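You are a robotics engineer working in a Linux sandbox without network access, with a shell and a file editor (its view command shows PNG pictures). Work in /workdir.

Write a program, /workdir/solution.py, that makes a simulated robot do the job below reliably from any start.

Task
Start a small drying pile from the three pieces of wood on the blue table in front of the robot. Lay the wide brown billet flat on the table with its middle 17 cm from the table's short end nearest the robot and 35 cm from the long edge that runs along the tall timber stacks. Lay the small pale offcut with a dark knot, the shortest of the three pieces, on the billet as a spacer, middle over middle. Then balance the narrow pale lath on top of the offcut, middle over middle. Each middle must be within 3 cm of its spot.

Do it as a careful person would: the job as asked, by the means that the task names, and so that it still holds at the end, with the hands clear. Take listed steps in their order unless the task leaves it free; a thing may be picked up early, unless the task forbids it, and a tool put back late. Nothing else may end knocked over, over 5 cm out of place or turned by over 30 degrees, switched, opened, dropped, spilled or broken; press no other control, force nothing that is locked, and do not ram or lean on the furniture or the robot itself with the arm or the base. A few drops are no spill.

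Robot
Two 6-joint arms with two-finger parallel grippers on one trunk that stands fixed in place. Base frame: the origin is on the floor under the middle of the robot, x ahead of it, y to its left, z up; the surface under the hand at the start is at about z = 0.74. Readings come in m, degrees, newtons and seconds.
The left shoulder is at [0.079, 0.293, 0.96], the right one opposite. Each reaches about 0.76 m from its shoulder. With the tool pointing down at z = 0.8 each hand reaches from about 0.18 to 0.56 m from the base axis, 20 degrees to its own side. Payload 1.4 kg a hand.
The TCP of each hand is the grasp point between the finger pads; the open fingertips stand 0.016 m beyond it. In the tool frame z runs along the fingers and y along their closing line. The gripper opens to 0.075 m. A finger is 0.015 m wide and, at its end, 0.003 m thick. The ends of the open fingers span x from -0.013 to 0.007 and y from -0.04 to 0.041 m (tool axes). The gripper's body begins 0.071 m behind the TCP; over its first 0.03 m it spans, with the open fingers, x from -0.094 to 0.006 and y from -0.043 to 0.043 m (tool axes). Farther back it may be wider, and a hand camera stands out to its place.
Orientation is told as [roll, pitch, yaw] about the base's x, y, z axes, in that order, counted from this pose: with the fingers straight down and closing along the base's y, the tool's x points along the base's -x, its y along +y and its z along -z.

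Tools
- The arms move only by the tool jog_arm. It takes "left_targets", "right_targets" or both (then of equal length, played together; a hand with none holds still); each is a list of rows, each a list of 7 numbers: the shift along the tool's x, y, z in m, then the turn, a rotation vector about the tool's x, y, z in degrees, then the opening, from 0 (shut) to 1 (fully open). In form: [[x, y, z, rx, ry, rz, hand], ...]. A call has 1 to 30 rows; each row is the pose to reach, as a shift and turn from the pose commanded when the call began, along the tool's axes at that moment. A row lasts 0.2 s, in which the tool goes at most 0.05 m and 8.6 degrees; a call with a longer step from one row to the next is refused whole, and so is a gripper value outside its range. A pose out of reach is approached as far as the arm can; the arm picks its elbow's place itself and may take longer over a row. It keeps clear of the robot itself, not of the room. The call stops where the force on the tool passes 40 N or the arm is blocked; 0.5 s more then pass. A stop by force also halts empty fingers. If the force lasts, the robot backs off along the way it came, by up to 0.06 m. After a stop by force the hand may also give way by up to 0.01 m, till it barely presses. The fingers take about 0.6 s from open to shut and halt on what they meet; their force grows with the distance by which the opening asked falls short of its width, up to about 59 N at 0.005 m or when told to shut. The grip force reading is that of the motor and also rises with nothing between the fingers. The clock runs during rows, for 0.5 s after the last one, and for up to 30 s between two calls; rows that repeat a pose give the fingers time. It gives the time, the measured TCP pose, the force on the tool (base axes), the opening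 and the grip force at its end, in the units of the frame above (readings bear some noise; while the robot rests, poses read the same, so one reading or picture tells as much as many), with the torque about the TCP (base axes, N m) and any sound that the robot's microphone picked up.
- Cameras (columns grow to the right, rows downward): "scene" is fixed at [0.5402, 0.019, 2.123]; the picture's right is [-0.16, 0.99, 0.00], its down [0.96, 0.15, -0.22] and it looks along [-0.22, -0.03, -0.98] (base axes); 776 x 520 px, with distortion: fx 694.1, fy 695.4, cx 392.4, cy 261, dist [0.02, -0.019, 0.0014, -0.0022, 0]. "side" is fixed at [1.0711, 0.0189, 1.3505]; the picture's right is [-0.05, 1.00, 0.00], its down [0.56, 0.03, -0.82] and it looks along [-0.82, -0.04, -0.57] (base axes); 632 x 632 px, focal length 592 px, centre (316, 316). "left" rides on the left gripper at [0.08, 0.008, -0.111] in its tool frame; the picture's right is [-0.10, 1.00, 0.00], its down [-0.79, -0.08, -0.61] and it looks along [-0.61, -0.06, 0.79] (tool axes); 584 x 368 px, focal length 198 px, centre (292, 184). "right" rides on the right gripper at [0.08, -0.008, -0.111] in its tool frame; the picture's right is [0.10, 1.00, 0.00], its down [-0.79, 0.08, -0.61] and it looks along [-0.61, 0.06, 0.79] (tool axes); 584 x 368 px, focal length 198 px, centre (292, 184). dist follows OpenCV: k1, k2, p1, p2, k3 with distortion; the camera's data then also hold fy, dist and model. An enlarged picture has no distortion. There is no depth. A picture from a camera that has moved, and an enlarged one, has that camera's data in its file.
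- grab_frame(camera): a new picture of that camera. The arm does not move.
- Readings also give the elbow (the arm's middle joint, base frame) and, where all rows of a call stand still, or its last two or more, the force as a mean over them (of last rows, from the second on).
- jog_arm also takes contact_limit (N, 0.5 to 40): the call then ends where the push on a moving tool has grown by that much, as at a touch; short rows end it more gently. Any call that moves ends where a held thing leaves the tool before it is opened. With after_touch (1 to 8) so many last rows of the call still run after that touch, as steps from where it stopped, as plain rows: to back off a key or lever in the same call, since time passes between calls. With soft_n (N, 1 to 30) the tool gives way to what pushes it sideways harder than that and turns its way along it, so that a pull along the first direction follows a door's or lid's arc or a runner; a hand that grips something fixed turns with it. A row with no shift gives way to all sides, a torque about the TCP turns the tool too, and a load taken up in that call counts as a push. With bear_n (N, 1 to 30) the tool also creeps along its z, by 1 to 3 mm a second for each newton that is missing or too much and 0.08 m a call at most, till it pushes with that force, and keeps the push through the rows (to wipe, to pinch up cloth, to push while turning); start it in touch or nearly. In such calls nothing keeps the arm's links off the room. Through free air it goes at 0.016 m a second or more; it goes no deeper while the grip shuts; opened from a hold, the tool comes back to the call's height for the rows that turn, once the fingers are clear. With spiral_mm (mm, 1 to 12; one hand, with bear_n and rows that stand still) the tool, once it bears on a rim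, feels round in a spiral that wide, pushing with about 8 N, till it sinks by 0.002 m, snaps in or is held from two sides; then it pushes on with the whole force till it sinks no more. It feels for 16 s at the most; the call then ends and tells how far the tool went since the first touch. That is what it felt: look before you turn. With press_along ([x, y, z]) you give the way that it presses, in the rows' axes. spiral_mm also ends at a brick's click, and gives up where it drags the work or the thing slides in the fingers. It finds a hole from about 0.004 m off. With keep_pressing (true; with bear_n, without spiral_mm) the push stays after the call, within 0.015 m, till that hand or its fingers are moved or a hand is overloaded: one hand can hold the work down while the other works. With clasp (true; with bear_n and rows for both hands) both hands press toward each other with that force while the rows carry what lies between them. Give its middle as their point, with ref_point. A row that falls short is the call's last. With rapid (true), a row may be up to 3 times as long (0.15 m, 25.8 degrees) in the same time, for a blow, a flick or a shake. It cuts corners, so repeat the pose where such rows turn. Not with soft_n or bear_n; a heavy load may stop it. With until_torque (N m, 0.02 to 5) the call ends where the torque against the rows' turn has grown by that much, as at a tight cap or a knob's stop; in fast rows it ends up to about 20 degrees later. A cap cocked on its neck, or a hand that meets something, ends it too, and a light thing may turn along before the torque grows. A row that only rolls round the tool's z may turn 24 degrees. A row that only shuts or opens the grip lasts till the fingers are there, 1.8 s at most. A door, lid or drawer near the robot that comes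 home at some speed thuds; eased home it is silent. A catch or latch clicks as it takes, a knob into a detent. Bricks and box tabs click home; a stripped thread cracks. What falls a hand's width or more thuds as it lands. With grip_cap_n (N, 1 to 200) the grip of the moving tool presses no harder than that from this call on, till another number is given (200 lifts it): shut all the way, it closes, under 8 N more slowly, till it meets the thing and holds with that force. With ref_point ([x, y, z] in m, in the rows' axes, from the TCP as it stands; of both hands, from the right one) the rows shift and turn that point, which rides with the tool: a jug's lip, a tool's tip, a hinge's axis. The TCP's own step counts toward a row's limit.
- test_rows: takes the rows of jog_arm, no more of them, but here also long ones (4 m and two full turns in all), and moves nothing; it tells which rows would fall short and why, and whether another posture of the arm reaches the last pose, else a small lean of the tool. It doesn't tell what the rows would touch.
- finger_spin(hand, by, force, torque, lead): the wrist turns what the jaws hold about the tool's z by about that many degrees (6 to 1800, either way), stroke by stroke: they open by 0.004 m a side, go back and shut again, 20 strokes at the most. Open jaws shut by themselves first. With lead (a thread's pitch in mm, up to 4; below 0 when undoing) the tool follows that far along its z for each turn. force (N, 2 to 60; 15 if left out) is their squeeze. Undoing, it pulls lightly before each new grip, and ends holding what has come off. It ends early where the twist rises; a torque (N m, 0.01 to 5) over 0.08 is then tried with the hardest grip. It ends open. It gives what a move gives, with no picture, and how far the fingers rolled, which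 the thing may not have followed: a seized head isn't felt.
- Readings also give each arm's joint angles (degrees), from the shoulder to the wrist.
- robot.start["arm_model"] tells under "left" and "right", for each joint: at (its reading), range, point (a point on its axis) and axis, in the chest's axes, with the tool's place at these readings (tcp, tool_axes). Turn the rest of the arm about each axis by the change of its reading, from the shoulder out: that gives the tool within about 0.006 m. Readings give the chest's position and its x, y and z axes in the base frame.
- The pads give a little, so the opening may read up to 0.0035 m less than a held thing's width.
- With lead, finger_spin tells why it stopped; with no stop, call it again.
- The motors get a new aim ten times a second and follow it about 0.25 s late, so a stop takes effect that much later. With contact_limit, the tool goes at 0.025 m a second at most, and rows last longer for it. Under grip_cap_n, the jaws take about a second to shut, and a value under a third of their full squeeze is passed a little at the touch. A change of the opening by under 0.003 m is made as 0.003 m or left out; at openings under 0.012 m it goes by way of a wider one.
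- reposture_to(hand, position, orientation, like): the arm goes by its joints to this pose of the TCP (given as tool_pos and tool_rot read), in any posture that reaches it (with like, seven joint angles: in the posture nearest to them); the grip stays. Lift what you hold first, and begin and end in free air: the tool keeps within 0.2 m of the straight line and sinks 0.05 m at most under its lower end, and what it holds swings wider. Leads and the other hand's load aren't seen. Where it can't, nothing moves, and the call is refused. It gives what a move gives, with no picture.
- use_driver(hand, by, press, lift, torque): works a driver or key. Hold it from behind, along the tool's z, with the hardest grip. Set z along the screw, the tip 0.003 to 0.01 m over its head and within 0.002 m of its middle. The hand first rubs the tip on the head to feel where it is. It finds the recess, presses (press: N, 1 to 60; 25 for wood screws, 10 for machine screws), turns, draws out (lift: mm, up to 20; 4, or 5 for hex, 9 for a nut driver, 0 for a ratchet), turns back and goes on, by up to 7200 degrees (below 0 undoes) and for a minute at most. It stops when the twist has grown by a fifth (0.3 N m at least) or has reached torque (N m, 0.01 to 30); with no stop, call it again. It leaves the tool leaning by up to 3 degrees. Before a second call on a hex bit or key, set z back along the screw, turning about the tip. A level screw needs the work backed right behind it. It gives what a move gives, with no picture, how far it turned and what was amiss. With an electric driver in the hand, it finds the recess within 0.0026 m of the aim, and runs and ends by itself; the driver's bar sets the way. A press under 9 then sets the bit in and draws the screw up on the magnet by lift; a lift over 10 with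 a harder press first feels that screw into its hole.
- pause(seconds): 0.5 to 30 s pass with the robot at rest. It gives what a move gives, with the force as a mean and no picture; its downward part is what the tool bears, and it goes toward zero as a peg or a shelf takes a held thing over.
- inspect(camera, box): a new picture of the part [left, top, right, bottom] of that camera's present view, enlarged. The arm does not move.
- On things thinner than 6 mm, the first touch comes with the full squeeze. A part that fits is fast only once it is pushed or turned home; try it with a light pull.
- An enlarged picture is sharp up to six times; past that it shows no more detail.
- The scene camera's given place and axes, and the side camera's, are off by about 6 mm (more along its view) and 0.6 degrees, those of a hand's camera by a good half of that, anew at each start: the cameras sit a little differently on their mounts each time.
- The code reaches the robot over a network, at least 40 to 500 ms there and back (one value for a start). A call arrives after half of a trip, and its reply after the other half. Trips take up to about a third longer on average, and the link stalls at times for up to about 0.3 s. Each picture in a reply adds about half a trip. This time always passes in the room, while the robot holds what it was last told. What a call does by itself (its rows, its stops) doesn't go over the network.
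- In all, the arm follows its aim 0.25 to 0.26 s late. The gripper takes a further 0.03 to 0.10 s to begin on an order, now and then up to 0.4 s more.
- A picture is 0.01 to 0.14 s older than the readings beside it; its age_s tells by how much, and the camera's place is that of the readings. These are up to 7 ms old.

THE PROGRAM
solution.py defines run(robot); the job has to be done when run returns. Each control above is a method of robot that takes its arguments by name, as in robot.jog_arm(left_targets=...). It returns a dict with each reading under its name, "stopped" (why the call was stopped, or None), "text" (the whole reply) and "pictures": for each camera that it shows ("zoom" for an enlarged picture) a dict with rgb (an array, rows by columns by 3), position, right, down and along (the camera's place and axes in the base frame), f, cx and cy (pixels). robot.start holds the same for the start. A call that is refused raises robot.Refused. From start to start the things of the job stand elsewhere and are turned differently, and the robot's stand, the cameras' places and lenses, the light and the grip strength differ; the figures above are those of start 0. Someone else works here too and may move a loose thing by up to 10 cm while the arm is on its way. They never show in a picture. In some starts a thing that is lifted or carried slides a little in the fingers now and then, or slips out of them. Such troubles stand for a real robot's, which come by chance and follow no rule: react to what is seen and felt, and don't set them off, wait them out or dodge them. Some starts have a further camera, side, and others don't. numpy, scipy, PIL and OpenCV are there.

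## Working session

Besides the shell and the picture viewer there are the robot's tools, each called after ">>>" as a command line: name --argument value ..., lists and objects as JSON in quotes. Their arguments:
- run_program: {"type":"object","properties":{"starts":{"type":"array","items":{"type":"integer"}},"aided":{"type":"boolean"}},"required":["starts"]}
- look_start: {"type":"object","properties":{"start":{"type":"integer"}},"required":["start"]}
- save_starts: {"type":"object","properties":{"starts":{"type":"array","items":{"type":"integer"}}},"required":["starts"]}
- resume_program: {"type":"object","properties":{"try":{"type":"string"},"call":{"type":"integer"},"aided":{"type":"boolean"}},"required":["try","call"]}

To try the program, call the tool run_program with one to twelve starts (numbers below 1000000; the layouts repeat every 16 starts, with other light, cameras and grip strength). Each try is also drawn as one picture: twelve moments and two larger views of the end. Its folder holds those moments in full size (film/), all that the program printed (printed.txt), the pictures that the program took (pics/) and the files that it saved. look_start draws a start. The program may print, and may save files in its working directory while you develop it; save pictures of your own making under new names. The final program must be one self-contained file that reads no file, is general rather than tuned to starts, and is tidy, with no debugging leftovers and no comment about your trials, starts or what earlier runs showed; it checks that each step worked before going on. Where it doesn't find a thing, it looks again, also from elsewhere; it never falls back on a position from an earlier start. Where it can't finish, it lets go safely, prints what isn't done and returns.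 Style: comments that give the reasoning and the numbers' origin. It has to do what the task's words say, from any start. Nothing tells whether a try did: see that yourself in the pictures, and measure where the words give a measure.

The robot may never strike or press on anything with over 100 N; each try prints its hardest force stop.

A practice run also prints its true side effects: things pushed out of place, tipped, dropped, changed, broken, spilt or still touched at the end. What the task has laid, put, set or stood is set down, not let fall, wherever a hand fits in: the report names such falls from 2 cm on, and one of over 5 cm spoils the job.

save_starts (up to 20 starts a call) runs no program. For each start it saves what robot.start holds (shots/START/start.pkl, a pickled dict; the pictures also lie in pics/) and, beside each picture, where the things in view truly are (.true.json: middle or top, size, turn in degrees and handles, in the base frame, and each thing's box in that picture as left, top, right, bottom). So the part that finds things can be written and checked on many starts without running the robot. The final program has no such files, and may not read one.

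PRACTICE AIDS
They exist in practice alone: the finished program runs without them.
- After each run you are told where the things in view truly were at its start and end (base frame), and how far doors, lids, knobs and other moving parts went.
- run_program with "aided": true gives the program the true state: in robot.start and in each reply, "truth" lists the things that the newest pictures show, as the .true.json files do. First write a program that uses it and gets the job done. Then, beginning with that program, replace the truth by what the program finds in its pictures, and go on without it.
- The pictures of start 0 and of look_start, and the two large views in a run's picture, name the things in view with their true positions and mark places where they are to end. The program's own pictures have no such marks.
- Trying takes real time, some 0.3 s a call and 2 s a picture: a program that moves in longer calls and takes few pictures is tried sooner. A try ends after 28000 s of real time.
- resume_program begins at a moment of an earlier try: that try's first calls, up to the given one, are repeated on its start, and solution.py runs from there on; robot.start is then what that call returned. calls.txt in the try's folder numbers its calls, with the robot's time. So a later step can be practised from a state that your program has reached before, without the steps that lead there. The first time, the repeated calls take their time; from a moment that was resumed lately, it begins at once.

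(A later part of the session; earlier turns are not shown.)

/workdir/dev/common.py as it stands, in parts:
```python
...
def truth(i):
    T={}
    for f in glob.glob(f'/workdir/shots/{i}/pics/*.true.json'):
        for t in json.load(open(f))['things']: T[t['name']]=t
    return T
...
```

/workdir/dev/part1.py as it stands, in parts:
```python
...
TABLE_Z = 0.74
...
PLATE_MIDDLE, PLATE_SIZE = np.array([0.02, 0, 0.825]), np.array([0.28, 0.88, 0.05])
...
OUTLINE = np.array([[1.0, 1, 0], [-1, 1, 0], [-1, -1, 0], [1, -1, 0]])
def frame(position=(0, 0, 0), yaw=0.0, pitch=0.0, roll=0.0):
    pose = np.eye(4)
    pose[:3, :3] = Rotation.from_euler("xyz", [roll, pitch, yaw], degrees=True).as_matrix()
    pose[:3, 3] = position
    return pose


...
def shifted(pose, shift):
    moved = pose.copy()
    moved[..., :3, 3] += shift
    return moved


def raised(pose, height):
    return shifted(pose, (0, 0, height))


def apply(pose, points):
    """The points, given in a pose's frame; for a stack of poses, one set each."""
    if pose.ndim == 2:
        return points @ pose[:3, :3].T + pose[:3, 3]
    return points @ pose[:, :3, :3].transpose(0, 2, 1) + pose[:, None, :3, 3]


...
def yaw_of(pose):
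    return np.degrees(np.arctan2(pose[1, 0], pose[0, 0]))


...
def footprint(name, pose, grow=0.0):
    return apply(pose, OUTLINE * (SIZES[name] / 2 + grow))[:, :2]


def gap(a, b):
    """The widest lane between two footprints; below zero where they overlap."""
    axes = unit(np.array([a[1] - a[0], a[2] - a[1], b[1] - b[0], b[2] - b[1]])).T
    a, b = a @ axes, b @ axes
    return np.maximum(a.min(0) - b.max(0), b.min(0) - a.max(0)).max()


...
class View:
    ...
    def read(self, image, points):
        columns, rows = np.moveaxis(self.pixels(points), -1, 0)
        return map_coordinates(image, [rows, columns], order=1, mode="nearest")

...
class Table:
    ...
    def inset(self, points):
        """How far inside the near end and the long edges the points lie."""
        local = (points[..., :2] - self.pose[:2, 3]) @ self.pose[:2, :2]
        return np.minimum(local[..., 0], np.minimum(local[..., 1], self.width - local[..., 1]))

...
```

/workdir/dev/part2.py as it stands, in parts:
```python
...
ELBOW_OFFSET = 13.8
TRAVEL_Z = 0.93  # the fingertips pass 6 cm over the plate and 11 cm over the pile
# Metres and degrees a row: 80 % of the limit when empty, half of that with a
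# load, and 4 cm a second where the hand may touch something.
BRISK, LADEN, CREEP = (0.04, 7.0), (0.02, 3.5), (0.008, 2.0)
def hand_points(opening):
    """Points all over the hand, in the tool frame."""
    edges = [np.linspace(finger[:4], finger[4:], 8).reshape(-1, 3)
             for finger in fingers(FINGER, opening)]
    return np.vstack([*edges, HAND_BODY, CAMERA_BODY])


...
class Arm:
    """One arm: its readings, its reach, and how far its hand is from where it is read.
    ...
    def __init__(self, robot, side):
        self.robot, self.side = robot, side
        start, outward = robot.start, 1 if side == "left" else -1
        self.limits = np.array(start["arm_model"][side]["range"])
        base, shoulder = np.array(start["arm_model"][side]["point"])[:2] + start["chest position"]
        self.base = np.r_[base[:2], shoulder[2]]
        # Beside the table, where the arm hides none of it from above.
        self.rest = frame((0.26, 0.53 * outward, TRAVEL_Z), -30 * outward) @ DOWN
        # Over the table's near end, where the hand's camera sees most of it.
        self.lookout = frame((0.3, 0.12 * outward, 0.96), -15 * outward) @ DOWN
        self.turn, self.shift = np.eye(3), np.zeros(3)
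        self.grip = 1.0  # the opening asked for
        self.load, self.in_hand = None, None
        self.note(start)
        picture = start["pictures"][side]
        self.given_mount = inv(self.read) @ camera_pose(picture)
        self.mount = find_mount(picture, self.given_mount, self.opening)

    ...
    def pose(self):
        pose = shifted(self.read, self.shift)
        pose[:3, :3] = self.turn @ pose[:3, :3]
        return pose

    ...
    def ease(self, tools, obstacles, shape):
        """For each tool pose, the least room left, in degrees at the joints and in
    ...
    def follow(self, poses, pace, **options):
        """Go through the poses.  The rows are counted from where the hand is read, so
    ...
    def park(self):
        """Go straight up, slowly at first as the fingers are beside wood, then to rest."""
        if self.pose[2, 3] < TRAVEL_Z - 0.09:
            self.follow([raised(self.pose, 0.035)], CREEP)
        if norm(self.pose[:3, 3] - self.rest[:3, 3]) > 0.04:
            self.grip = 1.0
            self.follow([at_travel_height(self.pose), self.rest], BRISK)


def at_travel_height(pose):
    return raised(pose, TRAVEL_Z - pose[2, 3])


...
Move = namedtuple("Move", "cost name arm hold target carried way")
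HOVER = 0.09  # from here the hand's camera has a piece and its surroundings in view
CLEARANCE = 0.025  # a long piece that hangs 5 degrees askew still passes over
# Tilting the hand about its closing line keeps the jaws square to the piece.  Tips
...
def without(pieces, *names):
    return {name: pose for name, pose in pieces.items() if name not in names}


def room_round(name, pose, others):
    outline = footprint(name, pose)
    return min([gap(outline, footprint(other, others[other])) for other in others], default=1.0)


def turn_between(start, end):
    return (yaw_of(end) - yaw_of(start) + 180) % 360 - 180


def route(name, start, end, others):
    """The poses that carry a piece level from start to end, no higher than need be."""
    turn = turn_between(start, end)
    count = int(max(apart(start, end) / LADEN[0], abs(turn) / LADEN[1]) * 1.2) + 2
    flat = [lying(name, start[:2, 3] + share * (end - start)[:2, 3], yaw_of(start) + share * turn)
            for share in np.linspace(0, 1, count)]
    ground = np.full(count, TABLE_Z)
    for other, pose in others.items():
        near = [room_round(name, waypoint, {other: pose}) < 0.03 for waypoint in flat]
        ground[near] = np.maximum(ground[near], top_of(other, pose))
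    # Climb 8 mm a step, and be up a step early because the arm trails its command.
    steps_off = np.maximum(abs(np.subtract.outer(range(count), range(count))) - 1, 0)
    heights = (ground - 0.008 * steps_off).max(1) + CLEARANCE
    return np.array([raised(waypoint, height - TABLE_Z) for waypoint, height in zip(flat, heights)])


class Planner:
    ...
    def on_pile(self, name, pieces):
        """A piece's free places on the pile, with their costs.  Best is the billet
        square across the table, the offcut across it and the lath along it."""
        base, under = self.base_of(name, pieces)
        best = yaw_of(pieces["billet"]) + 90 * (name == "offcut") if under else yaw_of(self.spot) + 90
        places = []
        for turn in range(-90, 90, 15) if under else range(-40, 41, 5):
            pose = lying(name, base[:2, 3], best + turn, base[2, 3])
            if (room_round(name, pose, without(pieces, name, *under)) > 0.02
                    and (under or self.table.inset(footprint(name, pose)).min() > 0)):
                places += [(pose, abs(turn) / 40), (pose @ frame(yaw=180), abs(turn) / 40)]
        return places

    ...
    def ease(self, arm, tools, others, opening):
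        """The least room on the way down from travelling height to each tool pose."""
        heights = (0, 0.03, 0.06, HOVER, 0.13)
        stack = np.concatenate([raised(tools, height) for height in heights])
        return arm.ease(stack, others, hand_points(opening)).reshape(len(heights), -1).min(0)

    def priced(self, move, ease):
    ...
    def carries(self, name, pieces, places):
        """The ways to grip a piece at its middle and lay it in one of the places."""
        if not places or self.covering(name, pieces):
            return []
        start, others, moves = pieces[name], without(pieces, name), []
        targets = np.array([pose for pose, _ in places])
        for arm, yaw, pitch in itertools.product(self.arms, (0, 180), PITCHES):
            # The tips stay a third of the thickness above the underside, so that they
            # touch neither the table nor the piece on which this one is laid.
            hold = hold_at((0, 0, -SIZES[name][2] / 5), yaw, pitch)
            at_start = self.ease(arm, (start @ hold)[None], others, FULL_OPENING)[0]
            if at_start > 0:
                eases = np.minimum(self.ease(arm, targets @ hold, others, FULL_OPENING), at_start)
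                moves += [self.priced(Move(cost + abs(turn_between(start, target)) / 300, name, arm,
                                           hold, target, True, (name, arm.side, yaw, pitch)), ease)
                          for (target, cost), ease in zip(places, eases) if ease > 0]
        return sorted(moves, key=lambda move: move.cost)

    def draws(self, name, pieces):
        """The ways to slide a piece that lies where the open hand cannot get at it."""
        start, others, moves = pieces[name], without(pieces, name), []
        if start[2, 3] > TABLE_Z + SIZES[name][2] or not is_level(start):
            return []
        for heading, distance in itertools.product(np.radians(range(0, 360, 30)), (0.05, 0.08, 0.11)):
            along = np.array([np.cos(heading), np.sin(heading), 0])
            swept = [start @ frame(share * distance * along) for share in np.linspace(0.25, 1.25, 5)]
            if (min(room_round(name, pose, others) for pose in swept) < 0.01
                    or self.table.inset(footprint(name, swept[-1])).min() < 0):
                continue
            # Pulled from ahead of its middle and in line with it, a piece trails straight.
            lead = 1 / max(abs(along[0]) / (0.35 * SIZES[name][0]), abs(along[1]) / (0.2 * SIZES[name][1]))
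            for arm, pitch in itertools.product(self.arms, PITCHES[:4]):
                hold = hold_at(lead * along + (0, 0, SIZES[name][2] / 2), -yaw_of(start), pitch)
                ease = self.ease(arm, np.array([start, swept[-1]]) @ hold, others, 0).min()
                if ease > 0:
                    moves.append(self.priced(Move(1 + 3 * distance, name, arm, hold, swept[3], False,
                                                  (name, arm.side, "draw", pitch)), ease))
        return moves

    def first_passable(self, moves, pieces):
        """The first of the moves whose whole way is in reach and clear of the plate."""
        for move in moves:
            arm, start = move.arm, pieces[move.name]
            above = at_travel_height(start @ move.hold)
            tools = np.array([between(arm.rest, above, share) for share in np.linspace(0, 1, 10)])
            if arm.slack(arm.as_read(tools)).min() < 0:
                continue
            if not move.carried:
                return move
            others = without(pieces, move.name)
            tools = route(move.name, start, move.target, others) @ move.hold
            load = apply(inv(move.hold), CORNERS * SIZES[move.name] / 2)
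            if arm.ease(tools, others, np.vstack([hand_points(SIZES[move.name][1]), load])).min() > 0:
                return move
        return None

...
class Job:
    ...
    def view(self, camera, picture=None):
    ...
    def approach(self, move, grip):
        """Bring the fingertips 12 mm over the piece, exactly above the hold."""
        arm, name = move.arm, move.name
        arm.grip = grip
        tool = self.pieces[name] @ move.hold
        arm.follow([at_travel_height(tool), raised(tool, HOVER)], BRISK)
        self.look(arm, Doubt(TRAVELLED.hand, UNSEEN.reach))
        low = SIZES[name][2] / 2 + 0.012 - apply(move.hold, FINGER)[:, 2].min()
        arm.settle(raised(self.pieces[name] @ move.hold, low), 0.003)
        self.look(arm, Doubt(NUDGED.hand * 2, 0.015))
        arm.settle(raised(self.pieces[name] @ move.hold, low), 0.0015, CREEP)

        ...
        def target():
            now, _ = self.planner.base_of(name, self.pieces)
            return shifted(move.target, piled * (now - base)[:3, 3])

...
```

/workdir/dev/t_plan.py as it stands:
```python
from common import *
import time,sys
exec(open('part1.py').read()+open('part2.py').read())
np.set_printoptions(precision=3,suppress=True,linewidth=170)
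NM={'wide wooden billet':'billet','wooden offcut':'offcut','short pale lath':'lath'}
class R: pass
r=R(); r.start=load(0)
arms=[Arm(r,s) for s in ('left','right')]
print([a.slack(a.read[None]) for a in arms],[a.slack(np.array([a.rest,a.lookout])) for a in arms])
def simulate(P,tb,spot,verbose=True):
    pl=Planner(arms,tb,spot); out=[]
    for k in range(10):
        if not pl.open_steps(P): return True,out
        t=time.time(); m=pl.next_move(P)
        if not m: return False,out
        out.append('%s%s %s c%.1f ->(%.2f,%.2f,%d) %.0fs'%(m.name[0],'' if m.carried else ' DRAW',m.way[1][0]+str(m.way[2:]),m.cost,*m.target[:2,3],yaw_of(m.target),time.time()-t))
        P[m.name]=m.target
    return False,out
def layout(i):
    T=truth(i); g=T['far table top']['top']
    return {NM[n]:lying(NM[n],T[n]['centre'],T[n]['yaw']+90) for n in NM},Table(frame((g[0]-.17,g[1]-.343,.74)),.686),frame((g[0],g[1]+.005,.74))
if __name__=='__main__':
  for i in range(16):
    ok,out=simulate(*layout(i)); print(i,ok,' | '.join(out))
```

```bash
cd /workdir/dev; python3 - <<'EOF'
s=open('part2.py').read()
def rep(a,b,n=1):
    global s
    assert s.count(a)>=1,a
    s=s.replace(a,b)
rep('''TRAVEL_Z = 0.93  # the fingertips pass 6 cm over the plate and 11 cm over the pile
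''','''# At this height the fingertips pass 4 cm over the finished pile, and the hand's
# camera has a piece and its surroundings in view.
HOVER_Z = 0.86
''')
rep("frame((0.26, 0.53 * outward, TRAVEL_Z), -30 * outward)","frame((0.26, 0.53 * outward, 0.93), -30 * outward)")
rep('''        if self.pose[2, 3] < TRAVEL_Z - 0.09:
            self.follow([raised(self.pose, 0.035)], CREEP)
''','''        if self.pose[2, 3] < HOVER_Z - 0.04:
            self.follow([raised(self.pose, 0.035)], CREEP)
''')
rep("self.follow([at_travel_height(self.pose), self.rest], BRISK)","self.follow([hovering(self.pose), self.rest], BRISK)")
rep('''def at_travel_height(pose):
    return raised(pose, TRAVEL_Z - pose[2, 3])
''','''def hovering(tools, share=1.0):
    """The tool poses, that share of the way up to the hovering height."""
    return shifted(tools, share * np.maximum(HOVER_Z - tools[..., 2:3, 3], 0) * (0, 0, 1))
''')
rep('''HOVER = 0.09  # from here the hand's camera has a piece and its surroundings in view
''','')
rep('''        """The least room on the way down from travelling height to each tool pose."""
        heights = (0, 0.03, 0.06, HOVER, 0.13)
        stack = np.concatenate([raised(tools, height) for height in heights])
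        return arm.ease(stack, others, hand_points(opening)).reshape(len(heights), -1).min(0)
''','''        """The room at each tool pose, provided that the way down to it is free."""
        stack = np.concatenate([hovering(tools, share) for share in np.linspace(0, 1, 4)])
        eases = arm.ease(stack, others, hand_points(opening)).reshape(4, -1)
        return np.where(eases.min(0) > 0, eases[:2].min(0), -1)
''')
rep("above = at_travel_height(start @ move.hold)","above = hovering(start @ move.hold)")
rep("arm.follow([at_travel_height(tool), raised(tool, HOVER)], BRISK)","arm.follow([hovering(self.pieces[name] @ move.hold)], BRISK)")
rep('''        tool = self.pieces[name] @ move.hold
        arm.follow([hovering''','''        arm.follow([hovering''')
rep('''    ground = np.full(count, TABLE_Z)
''','''    for index, waypoint in enumerate(flat):
        # Swing wide where an end would pass within 6 cm of the plate.
        too_near = PLATE_MIDDLE[0] + PLATE_SIZE[0] / 2 + 0.06 - footprint(name, waypoint)[:, 0].min()
        waypoint[0, 3] += np.clip(too_near, 0, 0.012 * min(index, count - 1 - index))
    ground = np.full(count, TABLE_Z)
''')
rep('''            if (room_round(name, pose, without(pieces, name, *under)) > 0.02
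                    and (under or self.table.inset(footprint(name, pose)).min() > 0)):
                places += [(pose, abs(turn) / 40), (pose @ frame(yaw=180), abs(turn) / 40)]
''','''            outline, later = footprint(name, pose), without(pieces, name, *under)
            if room_round(name, pose, later) > 0.02 and (under or self.table.inset(outline).min() > 0):
                # The open fingers need 6 cm to either side of a later piece's middle.
                cramped = any(gap(outline, apply(other, OUTLINE * (0.035, 0.06, 0))[:, :2]) < 0
                              for other in later.values())
                cost = abs(turn) / 40 + cramped
                places += [(pose, cost), (pose @ frame(yaw=180), cost)]
''')
rep("(0.05, 0.08, 0.11)","(0.05, 0.08, 0.11, 0.15)")
open('part2.py','w').write(s)
EOF
python3 t_plan.py
```

```text
[array([9.688]), array([11.734])] [array([17.991, 10.015]), array([17.991, 10.015])]
0 True b DRAW l('draw', 10) c2.2 ->(0.27,0.04,-89) 1s | b r(180, 0) c0.3 ->(0.37,-0.02,-90) 0s | o l(180, 0) c0.4 ->(0.37,-0.02,179) 0s | l r(180, 0) c0.6 ->(0.37,-0.02,-90) 0s
1 True b r(180, 0) c2.1 ->(0.32,-0.07,-120) 0s | o l(180, 0) c0.8 ->(0.32,-0.07,149) 0s | l r(180, 0) c0.5 ->(0.32,-0.07,-120) 0s
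2 True b r(180, 0) c1.0 ->(0.37,-0.02,-115) 0s | o l(180, 0) c0.6 ->(0.37,-0.02,154) 0s | l r(180, 0) c0.6 ->(0.37,-0.02,-115) 0s
3 True l r(180, 0) c1.3 ->(0.53,-0.26,89) 0s | b DRAW r('draw', 10) c2.1 ->(0.28,-0.14,-90) 1s | b r(180, 0) c0.2 ->(0.37,-0.12,-90) 0s | o l(180, 18) c2.1 ->(0.37,-0.12,14) 0s | l r(0, 0) c0.4 ->(0.37,-0.12,89) 0s
4 True b r(180, 0) c0.4 ->(0.42,-0.02,-90) 0s | o l(180, -10) c0.8 ->(0.42,-0.02,179) 0s | l r(180, -10) c1.0 ->(0.42,-0.02,-90) 0s
5 True b r(180, 0) c0.3 ->(0.42,-0.07,-90) 0s | o l(180, -25) c1.2 ->(0.42,-0.07,179) 0s | l r(180, -10) c1.0 ->(0.42,-0.07,-90) 0s
6 True b r(180, 0) c0.7 ->(0.37,-0.12,-90) 0s | o l(180, 18) c2.1 ->(0.37,-0.12,14) 0s | l r(180, 0) c0.6 ->(0.37,-0.12,-90) 0s
7 True b r(180, 0) c0.3 ->(0.37,-0.07,-90) 0s | o l(180, -10) c0.8 ->(0.37,-0.07,179) 0s | l r(180, -10) c0.9 ->(0.37,-0.07,-90) 0s
8 True b r(180, 0) c0.4 ->(0.37,-0.07,-90) 0s | o l(180, -10) c0.8 ->(0.37,-0.07,179) 0s | l DRAW r('draw', -18) c3.8 ->(0.61,-0.29,180) 0s | l r(180, -25) c1.6 ->(0.37,-0.07,-90) 0s
9 True b DRAW r('draw', 10) c3.0 ->(0.30,-0.09,-90) 0s | b r(180, 0) c0.8 ->(0.32,-0.07,-70) 0s | o l(180, 0) c0.4 ->(0.32,-0.07,-160) 0s | l r(180, 0) c0.8 ->(0.32,-0.07,-70) 0s
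10 True b l(0, 0) c1.6 ->(0.47,0.03,-125) 0s | o l(180, -18) c1.0 ->(0.47,0.03,145) 0s | l r(180, -25) c1.5 ->(0.47,0.03,-125) 0s
11 True b r(180, 0) c1.5 ->(0.37,-0.07,-90) 0s | o l(180, -10) c0.8 ->(0.37,-0.07,179) 0s | l r(180, 0) c0.8 ->(0.37,-0.07,-90) 0s
12 True b r(180, 0) c0.4 ->(0.37,-0.07,-90) 0s | o l(180, -10) c1.3 ->(0.37,-0.07,179) 0s | l r(180, 0) c0.6 ->(0.37,-0.07,-90) 0s
13 True b l(0, 0) c1.6 ->(0.42,-0.02,-130) 0s | o l(180, -10) c1.0 ->(0.42,-0.02,140) 0s | l r(180, -25) c1.3 ->(0.42,-0.02,-130) 0s
14 True b r(180, 0) c1.5 ->(0.37,-0.07,-90) 0s | o l(180, -10) c0.8 ->(0.37,-0.07,179) 0s | l r(180, -10) c0.9 ->(0.37,-0.07,-90) 0s
15 True b DRAW r('draw', 10) c3.0 ->(0.28,-0.06,-90) 1s | b r(180, 0) c1.1 ->(0.37,-0.07,-120) 0s | o l(180, -10) c1.0 ->(0.37,-0.07,149) 0s | l r(180, -10) c0.8 ->(0.37,-0.07,-120) 0s
```

```bash
cd /workdir/dev; python3 - <<'EOF'
s=open('part2.py').read()
a="for (target, cost), ease in zip(places, eases) if ease > 0]"
assert a in s
s=s.replace(a,"for (target, cost), ease in zip(places, eases)\n                          if ease > 0 and abs(turn_between(start, target)) < 170]")
open('part2.py','w').write(s)
EOF
cat > tail.py <<'EOF'


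# ---- DEV LOGGING (not in the final file)
import pickle as _pk, traceback as _tb
_LOG, _TR = [], []
_NM={'wide wooden billet':'billet','wooden offcut':'offcut','short pale lath':'lath'}
np.set_printoptions(precision=1,suppress=True,linewidth=200)
def _t(*a): _TR.append(' '.join(str(x) for x in a))
def _rpy(p): return Rotation.from_matrix(p[:3,:3]).as_euler('xyz',degrees=True)
class _Proxy:
    def __init__(s,r): s.r=r; s.start=r.start; s.Refused=r.Refused; s.truth={}; s.clock=0
    def grab_frame(s,camera):
        a=s.r.grab_frame(camera=camera)
        for t in a.get('truth',[]) if isinstance(a.get('truth',[]),list) else a['truth'].get('things',[]):
            if t['name'] in _NM: s.truth[_NM[t['name']]]=t
        return a
    def jog_arm(s,**k):
        a=s.r.jog_arm(**k); h='left' if 'left_targets' in k else 'right'; r=k[h+'_targets']; s.clock=a['clock']
        _t('   jog %.1f'%a['clock'],h[0],len(r),np.array(r[-1][:3])*1000,np.array(r[-1][3:]),[x for x in k if 'targ' not in x] or '','->',np.array(a[h+'_tool_pos'])*1000,a[h+'_tool_rot'],'F',a[h+'_force'],'w',a[h+'_grip_width'],a[h+'_grip_force'],a['stopped'] or '', ('SOUND '+a['text']) if 'thud' in a['text'] or 'sound' in a['text'].lower() else '')
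        return a
_match=Job.match
def _m(self,views,pieces,reach,arm=None,doubt=np.zeros(6)):
    rec=dict(views=[(v.picture,v.pose.copy(),v.screens) for v in views],pieces=dict(pieces),reach=reach,doubt=doubt,table=(self.table.pose,self.table.width),
             arm=arm and dict(pose=arm.pose,mount=arm.mount,load=arm.load,in_hand=arm.in_hand,side=arm.side),truth=dict(self.robot.truth))
    hand,P,astray=out=_match(self,views,pieces,reach,arm,doubt)
    rec.update(hand=hand,after=P,astray=astray,cams=[v.pose for v in views]); _LOG.append(rec)
    msg='look#%d'%(len(_LOG)-1)
    if arm:
        msg+=' %s dhand %s %s drift %s %s'%(arm.side[0],(hand-arm.pose)[:3,3]*1000,np.degrees(Rotation.from_matrix(hand[:3,:3]@arm.pose[:3,:3].T).as_rotvec()),(hand-arm.read)[:3,3]*1000,np.degrees(Rotation.from_matrix(hand[:3,:3]@arm.read[:3,:3].T).as_rotvec()))
    for n,p in P.items():
        msg+=' | %s %s %s'%(n[0],p[:3,3]*1000,_rpy(p))
        t=self.robot.truth.get(n)
        if t: msg+=' err %s tilt %s'%((p[:3,3]-t['centre'])*1000,t['tilt'])
    _t(msg,'ASTRAY %s'%astray if astray else '')
    return out
Job.match=_m
for _n in ('carry','draw'):
    def _w(self,move,_f=getattr(Job,_n),_n=_n):
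        _t('==',_n,move.way,'cost %.1f'%move.cost,move.target[:3,3]*1000,'%.0f'%yaw_of(move.target)); print(_n,*move.way,end='; ')
        try: _f(self,move)
        except Exception as e: _t('!!',repr(e)); raise
    setattr(Job,_n,_w)
_td=Arm.touch_down
def _td2(self,pose):
    r=_td(self,pose); _t('  touch above %.1f'%(r*1000),'lateral',(self.pose-pose)[:2,3]*1000); return r
Arm.touch_down=_td2
_run=run
def run(robot):
    p=_Proxy(robot)
    try: _run(p); print('clock',p.clock)
    except Exception: print(_tb.format_exc()[-900:])
    open('trace.txt','w').write('\n'.join(_TR)); _pk.dump(_LOG,open('log.pkl','wb'))
EOF
cat > build.sh <<'EOF'
#!/bin/sh
cd /workdir/dev
if [ "$1" = final ]; then cat part1.py part2.py > ../solution.py; else cat part1.py part2.py tail.py > ../solution.py; fi
python3 -m py_compile ../solution.py && wc -l ../solution.py
EOF
chmod +x build.sh; ./build.sh
```

```text
1262 ../solution.py
```

>>> run_program --starts '[7]' --aided true

```text
start 7: the program ran to its end; ended at 193 s after 115 calls; force stops 0; side effects: none; picture: runs/008_start7/film.png
truly, at the start (base frame, m): wide wooden billet middle [0.268, -0.035, 0.749], turned 180.0 degrees; far table top top [0.37, -0.08, 0.74], turned 90.0 degrees; wooden offcut middle [0.347, 0.237, 0.751], turned 90.0 degrees; short pale lath middle [0.515, -0.356, 0.751], turned 90.0 degrees
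truly, at the end (base frame, m): wide wooden billet middle [0.375, -0.074, 0.749], turned 180.0 degrees; far table top top [0.37, -0.08, 0.74], turned 90.0 degrees; wooden offcut middle [0.376, -0.077, 0.77], turned 90.0 degrees; short pale lath middle [0.376, -0.077, 0.792], turned 180.0 degrees
carry billet right 0 0; Looking again: not where it should be: billet.
carry billet right 0 -10; Looking again: not where it should be: billet.
carry billet right 0 10; carry offcut left 0 -18; carry lath right 0 -10; The pile stands.
clock 191.9
```

```bash
cd /workdir; wc -l dev/part*.py; cut -c1-330 runs/008_start7/trace.txt | sed 's/  */ /g' | head -75
```

```text
  550 dev/part1.py
  660 dev/part2.py
 1210 total
 jog 5.1 l 14 [ 3.1 453.6 63.6] [ 0.5 -0. 30. 1. ] -> [259.5 525.7 931.2] [0.0, 0.4, -30.1] F [-1.8, -1.9, 0.6] w 0.0749 0.1 
 jog 8.5 r 12 [ 29.3 -364.2 56.7] [ 0.4 0.2 -30.1 1. ] -> [ 258.6 -526. 931.6] [-0.1, 0.2, 29.8] F [-4.3, 3.3, -0.3] w 0.0749 0.0 
look#0 | b [279. -43.4 749. ] [-0. 0. 90.1] err [11. -8.4 -0. ] tilt 0 | o [357. 228.1 751.5] [-0. -0. -0.8] err [10. -8.9 0.5] tilt 0 | l [ 526.5 -362.8 751. ] [ 0. -0. 0.1] err [11.5 -6.8 0. ] tilt 0 
look#1 l dhand [ 9.2 -11. -2.3] [-1.7 -2.2 2.8] drift [ 9.2 -11. -2.3] [-1.7 -2.2 2.8] | b [277.7 -42.3 749. ] [ 0. -0. 89.7] err [ 9.7 -7.3 -0. ] tilt 0 | l [ 526. -363.4 751. ] [-0. 0. 0.5] err [11. -7.4 0. ] tilt 0 | o [357.3 229.4 751.5] [-0. 0. -0.7] err [10.3 -7.6 0.5] tilt 0 
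look#2 r dhand [ 7.7 -12.1 -5. ] [-2.5 -1.1 1.7] drift [ 7.7 -12.1 -5. ] [-2.5 -1.1 1.7] | b [277.8 -42.7 749. ] [ 0. 0. 89.8] err [ 9.8 -7.7 -0. ] tilt 0 | l [ 526.1 -363.3 751. ] [ 0. -0. -0.1] err [11.1 -7.3 0. ] tilt 0 | o [357.4 229.8 751.5] [-0. -0. -0.7] err [10.4 -7.2 0.5] tilt 0 
== carry ('billet', 'right', 0, 0) cost 0.3 [384. -81. 749.] 90
 jog 23.0 r 14 [-257.2 423. 64.9] [ -2.3 -1.9 -58.6 1. ] -> [270.8 -38.1 869.9] [0.5, -3.1, 88.5] F [-2.0, -1.6, 0.5] w 0.0749 0.0 
look#3 r dhand [ 6.2 1.6 -1.8] [ 0.3 -0.8 0.2] drift [ 13.8 -10.5 -6.8] [-2.2 -1.9 1.8] | b [278.8 -43.4 749. ] [ 0. -0. 90.] err [10.8 -8.4 -0. ] tilt 0 | l [ 526.4 -362.9 751. ] [ 0. -0. 0.2] err [11.4 -6.9 -0. ] tilt 0 | o [357. 228.2 751.5] [ 0. -0. -0.6] err [10. -8.8 0.5] tilt 0 ASTRAY {'billet'}
!! Setback('not where it should be: billet')
 jog 28.8 r 15 [474.8 7.6 -91.8] [-0.2 1. 60.1 1. ] -> [ 249.1 -510.5 933.9] [2.2, -0.2, 28.5] F [-0.1, -0.4, -0.1] w 0.0749 0.0 
look#4 | b [278.9 -43.4 749. ] [-0. 0. 90.1] err [10.9 -8.4 -0. ] tilt 0 | l [ 526.5 -362.9 751. ] [ 0. -0. 0.2] err [11.5 -6.9 -0. ] tilt 0 | o [356.9 228.1 751.5] [ 0. -0. -0.6] err [ 9.9 -8.9 0.5] tilt 0 
== carry ('billet', 'right', 0, -10) cost 0.6 [384. -81. 749.] 90
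 jog 33.5 r 14 [-247.9 407.6 85.4] [ -5.7 -9.4 -59.7 1. ] -> [274.5 -34.7 867.4] [1.6, -12.5, 87.8] F [-1.0, -2.9, -0.3] w 0.0749 0.0 
look#5 r dhand [ 6. 0.6 -2.3] [-0. -0.8 -0.2] drift [ 13.7 -11.5 -7.3] [-2.5 -1.9 1.4] | b [278.8 -43.3 749. ] [ 0. -0. 90.] err [10.8 -8.3 -0. ] tilt 0 | l [ 526.5 -362.9 751. ] [ 0. -0. 0.2] err [11.5 -6.9 -0. ] tilt 0 | o [357. 228.1 751.5] [ 0. -0. -0.4] err [10. -8.9 0.5] tilt 0 ASTRAY {'billet'}
!! Setback('not where it should be: billet')
 jog 39.2 r 15 [ 456. 9.3 -170.6] [ 5.7 8.9 59.5 1. ] -> [ 255.4 -515.5 934.2] [2.5, -0.3, 28.6] F [-2.9, 2.9, -1.5] w 0.0749 0.1 
look#6 | b [278.9 -43.4 749. ] [-0. 0. 90.1] err [10.9 -8.4 -0. ] tilt 0 | l [ 526.5 -362.9 751. ] [ 0. -0. 0.2] err [11.5 -6.9 -0. ] tilt 0 | o [356.9 228. 751.5] [ 0. -0. -0.5] err [ 9.9 -9. 0.5] tilt 0 
== carry ('billet', 'right', 0, 10) cost 0.7 [384. -81. 749.] 90
 jog 43.9 r 14 [-245.3 414.1 88.6] [ 5. 9. -59.6 1. ] -> [270.2 -32.1 866.5] [1.4, 6.8, 88.4] F [-2.7, -4.2, -0.4] w 0.0749 0.1 
look#7 r dhand [ 7.1 0. -1.4] [ 0.1 -0.8 0.3] drift [ 14.8 -12.1 -6.5] [-2.5 -1.9 2. ] | b [278.8 -43.4 749. ] [-0. -0. 90.] err [10.8 -8.4 -0. ] tilt 0 | l [ 526.5 -362.9 751. ] [ 0. -0. 0.2] err [11.5 -6.9 -0. ] tilt 0 | o [357. 228.1 751.5] [ 0. -0. -0.4] err [10. -8.9 0.5] tilt 0 
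 jog 47.5 r 5 [-10. 5.8 72.7] [-0.6 0.9 0.1 1. ] -> [265.2 -29.3 797.4] [1.7, 7.5, 88.7] F [0.5, -0.8, 1.5] w 0.0749 0.0 
 jog 49.0 r 2 [1.5 1. 4. ] [-0.3 0. 0.4 1. ] -> [263.1 -31.8 793.4] [1.9, 7.7, 88.4] F [-1.4, -1.6, 1.5] w 0.0749 0.1 
look#8 r dhand [1.9 0. 1.4] [ 0. -0.1 0.1] drift [ 16.7 -12.1 -5.1] [-2.4 -2. 2.1] | b [278.9 -43.3 749. ] [-0. -0. 90.] err [10.9 -8.3 -0. ] tilt 0 | l [ 526.4 -362.9 751. ] [ 0. -0. 0.2] err [11.4 -6.9 -0. ] tilt 0 | o [356.9 228.3 751.5] [ 0. -0. -0.2] err [ 9.9 -8.7 0.5] tilt 0 
 jog 52.0 r 2 [-1.8 2. 1.6] [-0.1 0. 0.1 1. ] -> [261.1 -31.1 791.3] [2.0, 7.9, 88.4] F [-0.5, -1.3, 1.1] w 0.0749 0.1 
 jog 53.8 r 4 [-3.1 -1.9 23.4] [-0. -0.3 0.1 1. ] -> [261.7 -30.2 768.1] [1.9, 7.7, 88.2] F [-0.8, -0.3, 1.5] w 0.0749 0.1 
look#9 r dhand [0.3 0. 0.6] [-0. 0. 0.] drift [ 17. -12.1 -4.5] [-2.4 -2. 2.1] | b [279. -43.5 749. ] [-0. -0. 90.] err [11. -8.5 -0. ] tilt 0 | l [ 526.5 -362.9 751. ] [ 0. -0. 0.2] err [11.5 -6.9 -0. ] tilt 0 | o [356.9 228.3 751.5] [ 0. -0. -0.2] err [ 9.9 -8.7 0.5] tilt 0 
 jog 56.9 r 2 [0. 0. 0.] [0. 0. 0. 0.] -> [261. -31. 767.] [2.1, 7.7, 88.2] F [-1.3, -2.9, 2.3] w 0.065 57.5 
 jog 58.9 r 5 [ 3.3 0.9 -24.8] [ 0. -0. -0. 0.] -> [257.8 -34.2 775.5] [3.1, 8.8, 88.3] F [-0.1, 0.1, -5.4] w 0.065 57.0 
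look#10 r dhand [ 0. 0.1 -0.7] [-0. -0. 0.] drift [ 17. -12. -5.1] [-2.5 -2. 2.2] | b [276.1 -47.1 756.4] [ 1.1 1.2 90. ] err [11.1 -8.1 0.4] tilt 2 | l [ 526.5 -362.9 751. ] [ 0. -0. 0.2] err [11.5 -6.9 -0. ] tilt 0 | o [356.9 228.2 751.5] [ 0. -0. -0.1] err [ 9.9 -8.8 0.5] tilt 0 
 jog 63.4 r 9 [ 33.3 -107.8 -18.6] [ 1. -1.2 0.2 0. ] -> [362.9 -63.1 801.8] [1.7, 5.7, 87.6] F [-3.8, -4.2, -3.1] w 0.065 57.4 
look#11 r dhand [-3.6 0.8 -0. ] [0.1 0. 0. ] drift [ 13.4 -11.2 -5.1] [-2.4 -1.9 2.2] | b [378.1 -72.6 782.6] [-0.3 -2.3 89.6] err [11.1 -7.6 -1.4] tilt 2 | l [ 526.5 -363.1 751. ] [ 0. -0. 0.2] err [11.5 -7.1 -0. ] tilt 0 | o [356.9 228.3 751.5] [ 0. -0. -0.] err [ 9.9 -8.7 0.5] tilt 0 
 jog 66.8 r 4 [ 5.7 -6.9 19. ] [-0.2 2.3 -0.4 0. ] -> [369.2 -70.1 784.3] [2.3, 7.9, 88.2] F [-3.9, -3.6, -2.2] w 0.065 56.8 
 jog 68.2 r 2 [ 1.7 -1.2 0.9] [ 0.3 -0. 0.1 0. ] -> [370. -71.2 784.1] [2.3, 7.9, 88.1] F [-4.5, -2.9, -1.4] w 0.065 57.1 
look#12 r dhand [ 0. -0. -0.] [ 0. -0. 0.] drift [ 13.5 -11.2 -5.1] [-2.4 -1.9 2.2] | b [385.1 -81.1 764.5] [ 0.2 -0. 90.1] err [11.1 -8.1 -2.5] tilt 1 | l [ 526.5 -363.1 751. ] [ 0. -0. 0.2] err [11.5 -7.1 -0. ] tilt 0 | o [357. 228.3 751.5] [-0. -0. -0.] err [10. -8.7 0.5] tilt 0 
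 jog 71.5 r 2 [-0.6 1. 4. ] [0.2 0. 0.1 0. ] -> [371.8 -70.6 780.6] [1.5, 7.8, 88.1] F [0.6, -0.3, -1.4] w 0.065 57.3 
 jog 72.8 r 2 [0.6 1.4 4.2] [-0.6 0. 0.1 0. ] -> [370.8 -72.4 777.1] [1.9, 8.1, 88.0] F [-0.6, -0.3, -2.4] w 0.065 56.6 
 jog 74.1 r 2 [-1.2 0.5 3.9] [-0.2 -0.3 0. 0. ] -> [370.4 -72.7 773. ] [1.8, 8.0, 88.1] F [-0.6, -0.8, -0.8] w 0.065 57.0 
 jog 75.5 r 2 [-1.5 0.1 3.8] [-0.3 -0.2 0.1 0. ] -> [368.4 -72.9 768.5] [2.6, 7.9, 87.9] F [-3.2, -2.5, -1.5] w 0.065 56.8 
 jog 76.9 r 2 [-1.8 -2. 3.7] [ 0.6 -0.1 -0.1 0. ] -> [370.1 -71.5 766.9] [2.2, 7.6, 87.9] F [1.5, 1.0, -0.3] w 0.065 57.2 
 jog 78.2 r 2 [-0.3 -0.3 4. ] [ 0.2 0.2 -0. 0. ] -> [369.9 -71.4 766.6] [2.2, 7.6, 87.9] F [-1.8, -1.9, 1.3] w 0.065 57.1 
 touch above -2.1 lateral [-0.3 0.3]
 jog 79.6 r 2 [ 0.8 0.2 -5.9] [ 0. 0. -0. 0.] -> [369.8 -71.3 767.1] [2.2, 7.6, 88.0] F [-1.0, -0.6, -0.8] w 0.065 57.0 
 jog 81.1 r 2 [0. 0. 0.] [0. 0. 0. 1.] -> [370.4 -73.7 768. ] [1.8, 8.5, 88.0] F [0.0, -1.3, -0.6] w 0.0749 0.1 
 jog 83.3 r 6 [ 5.2 1.1 -34.6] [-0. -0. -0. 1.] -> [367.8 -76.2 796.6] [2.6, 9.4, 88.2] F [0.1, 0.8, -3.3] w 0.0749 0.2 
 jog 87.3 r 15 [462.8 110.1 -58.9] [ -5.6 -11. 59.8 1. ] -> [ 245.3 -517.2 935.5] [2.4, -0.4, 27.5] F [-3.6, 4.1, -1.7] w 0.0749 0.1 
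look#13 | b [385.1 -81.6 749. ] [-0. 0. 90.] err [10.1 -7.6 -0. ] tilt 0 | l [ 526.5 -362.9 751. ] [ 0. -0. 0.2] err [11.5 -6.9 -0. ] tilt 0 | o [356.8 228.3 751.5] [-0. -0. 0.1] err [ 9.8 -8.7 0.5] tilt 0 
== carry ('offcut', 'left', 0, -18) cost 1.0 [385.1 -81.6 769.5] -0
 jog 90.9 l 9 [-220.4 -203.6 67.3] [ -5.3 -15.5 -27. 1. ] -> [350.4 243.9 864.2] [1.1, -16.6, -3.2] F [-0.6, 0.4, 1.0] w 0.0749 0.0 
look#14 l dhand [0.9 2.6 2.8] [ 0.1 -0.3 0.4] drift [10. -8.4 0.5] [-1.6 -2.5 3.1] | b [385.3 -81.8 749. ] [ 0. -0. 89.9] err [10.3 -7.8 -0. ] tilt 0 | l [ 526.5 -362.9 751. ] [ 0. -0. 0.2] err [11.5 -6.9 0. ] tilt 0 | o [356. 228.3 751.5] [0. 0. 0.3] err [ 9. -8.7 0.5] tilt 0 
 jog 94.5 l 5 [25.2 -8.4 68. ] [-0.6 1.1 0.1 1. ] -> [347.1 238. 793.6] [1.6, -15.4, -3.3] F [-0.3, 0.1, 2.5] w 0.0749 0.1 
look#15 l dhand [-0.9 -0.1 1.6] [ 0.1 -0. 0.1] drift [ 9.1 -8.5 2.1] [-1.5 -2.5 3.2] | b [385.3 -81.9 749. ] [ 0. -0. 89.9] err [10.3 -7.9 -0. ] tilt 0 | l [ 526.5 -362.9 751. ] [ 0. -0. 0.2] err [11.5 -6.9 0. ] tilt 0 | o [356.6 229. 751.5] [0. 0. 0.5] err [ 9.6 -8. 0.5] tilt 0 
 jog 97.3 l 2 [ 1. -0.4 3.5] [ 0. -0. -0.1 1. ] -> [347. 237.9 790.6] [1.6, -15.4, -3.3] F [0.5, 1.7, 1.5] w 0.0749 0.1 
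 jog 99.3 l 5 [ 7. -1. 27.5] [ 0.1 -0. -0.1 1. ] -> [346.8 237. 761. ] [1.6, -15.4, -3.3] F [-0.6, 0.1, 2.4] w 0.0749 0.2 
look#16 l dhand [-0.2 0. 0.6] [ 0. -0. 0.] drift [ 8.9 -8.5 2.6] [-1.5 -2.5 3.2] | b [385.3 -81.9 749. ] [ 0. -0. 89.9] err [10.3 -7.9 -0. ] tilt 0 | l [ 526.5 -362.9 751. ] [ 0. -0. 0.2] err [11.5 -6.9 0. ] tilt 0 | o [356.7 229.4 751.5] [0. 0. 0.6] err [ 9.7 -7.6 0.5] tilt 0 
 jog 102.8 l 2 [0. 0. 0.] [0. 0. 0. 0.] -> [346.6 237.3 760.6] [1.7, -15.5, -3.1] F [-1.7, 0.9, 3.0] w 0.0475 56.7 
 jog 104.7 l 5 [ -6.7 0.7 -24.1] [-0. -0. 0. 0.] -> [339. 237.5 778.1] [2.1, -13.8, -3.3] F [0.4, 0.1, -2.3] w 0.0471 55.4 
look#17 l dhand [-0.7 0.7 -0.1] [0.2 0.1 0.1] drift [ 8.2 -7.8 2.6] [-1.3 -2.5 3.3] | b [385.3 -81.9 749. ] [ 0. -0. 89.9] err [10.3 -7.9 -0. ] tilt 0 | l [ 526.5 -362.9 751. ] [ 0. -0. 0.2] err [11.5 -6.9 0. ] tilt 0 | o [345.7 230.1 767.8] [0.7 2.4 0.5] err [ 6.7 -6.9 5.8] tilt 2 
 jog 111.6 l 21 [ -61.8 -308.4 -23.1] [ 0.8 -2.4 0.2 0. ] -> [383.5 -72.4 810.7] [1.0, -17.1, -3.6] F [-3.7, 4.1, -0.8] w 0.0471 55.7 
look#18 l dhand [-2.2 -3.4 -1.7] [-1.1 0.4 -0.2] drift [ 6. -11.3 0.9] [-2.4 -2.1 3.1] | b [385.5 -81.5 749. ] [ 0. -0. 90.] err [10.5 -7.5 -0. ] tilt 0 | l [ 526.5 -363. 751. ] [ 0. -0. 0.2] err [11.5 -7. 0. ] tilt 0 | o [390.1 -84. 797.1] [-1.4 -1. -0.2] err [ 9.1 -5. 5.1] tilt 4 
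 jog 115.0 l 3 [ 8. 1.6 10.7] [-1.4 1. 0.3 0. ] -> [379.8 -71.9 800.9] [2.4, -16.3, -3.8] F [-0.9, 2.9, 1.2] w 0.0471 55.6 
 jog 116.4 l 2 [1.2 1.3 2.4] [-0.1 0.2 0. 0. ] -> [378.9 -70.7 797. ] [2.7, -15.9, -3.7] F [-1.0, 0.9, -0.3] w 0.0471 56.0 
look#19 l dhand [-0.2 -0.2 -0.4] [-0. 0. -0.1] drift [ 5.8 -11.5 0.5] [-2.4 -2.1 3.1] | b [385.4 -81.5 749. ] [ 0. -0. 90.] err [10.4 -7.5 -0. ] tilt 0 | l [ 526.5 -363. 751. ] [ 0. -0. 0.2] err [11.5 -7. 0. ] tilt 0 | o [385.7 -82.2 781.8] [ 0.2 -0.4 0.1] err [ 9.7 -5.2 3.8] tilt 3 
 jog 119.2 l 2 [1.3 0.5 3.8] [0.3 0.4 0.1 0. ] -> [379.4 -71.6 795. ] [2.6, -16.1, -3.7] F [-1.8, 2.8, -0.4] w 0.0471 55.9 
 jog 120.5 l 2 [1.4 1.3 3.8] [0.2 0.6 0.1 0. ] -> [379.1 -70.6 791.5] [2.4, -15.8, -3.6] F [0.8, -1.1, 0.7] w 0.0471 55.7 
 jog 121.9 l 2 [1. 0.3 3.9] [-0. 0.3 0.2 0. ] -> [379.3 -70.1 789.7] [2.4, -15.7, -3.7] F [-4.4, 5.4, 0.7] w 0.0471 55.6 
 jog 123.3 l 2 [ 1.2 -0.2 3.8] [-0. 0.2 0.1 0. ] -> [379.4 -70.2 789.6] [2.3, -15.7, -3.8] F [-2.3, 2.9, 3.2] w 0.0471 55.9 
 touch above 4.8 lateral [ 0.2 -0.1]
 jog 124.6 l 2 [-1.6 0.2 -5.8] [-0. -0. -0. 0.] -> [379.2 -70.4 789.9] [2.3, -15.7, -3.8] F [-1.4, 1.5, 0.8] w 0.0471 55.7 
 jog 126.2 l 2 [0. 0. 0.] [0. 0. 0. 1.] -> [379.2 -70.3 789.8] [2.3, -15.7, -3.8] F [-1.1, 1.5, 0.7] w 0.0749 0.0 
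 jog 128.3 l 6 [ -9.5 1.4 -33.7] [-0. -0. -0. 1.] -> [377. -65.4 809.8] [3.6, -14.4, -4.1] F [-0.2, -0.5, -1.3] w 0.0749 0.0 
 jog 133.1 l 19 [ 130.9 605.2 -119.5] [ 5.4 15.9 29.6 1. ] -> [259.6 539. 929.2] [0.6, 1.8, -33.0] F [-2.8, -2.4, -2.0] w 0.0749 0.0 
look#20 | b [385.3 -81.7 749. ] [ 0. -0. 90.] err [10.3 -7.7 -0. ] tilt 0 | l [ 526.5 -362.9 751. ] [ 0. -0. 0.2] err [11.5 -6.9 0. ] tilt 0 | o [386.3 -84.3 769.5] [0. 0. 0.1] err [10.3 -7.3 -0.5] tilt 0 
== carry ('lath', 'right', 0, -10) cost 1.0 [386.3 -84.3 792. ] 90
 jog 137.1 r 10 [-313.4 20.2 73.5] [ 2.2 -8.7 29.5 1. ] -> [ 512.7 -354.8 872.5] [2.9, -8.7, -1.9] F [-7.3, 1.2, -1.4] w 0.0749 0.2 
look#21 r dhand [-2.9 5.1 -4.4] [ 0.5 1.2 -0.6] drift [10.6 -6.1 -9.5] [-1.8 -0.8 1.6] | b [385.2 -81.9 749. ] [-0. -0. 90.] err [10.2 -7.9 -0. ] tilt 0 | l [ 526.7 -363. 751. ] [ 0. -0. 0.2] err [11.7 -7. 0. ] tilt 0 | o [386.3 -84.5 769.5] [ 0. -0. 0.2] err [10.3 -7.5 -0.5] tilt 0 
```

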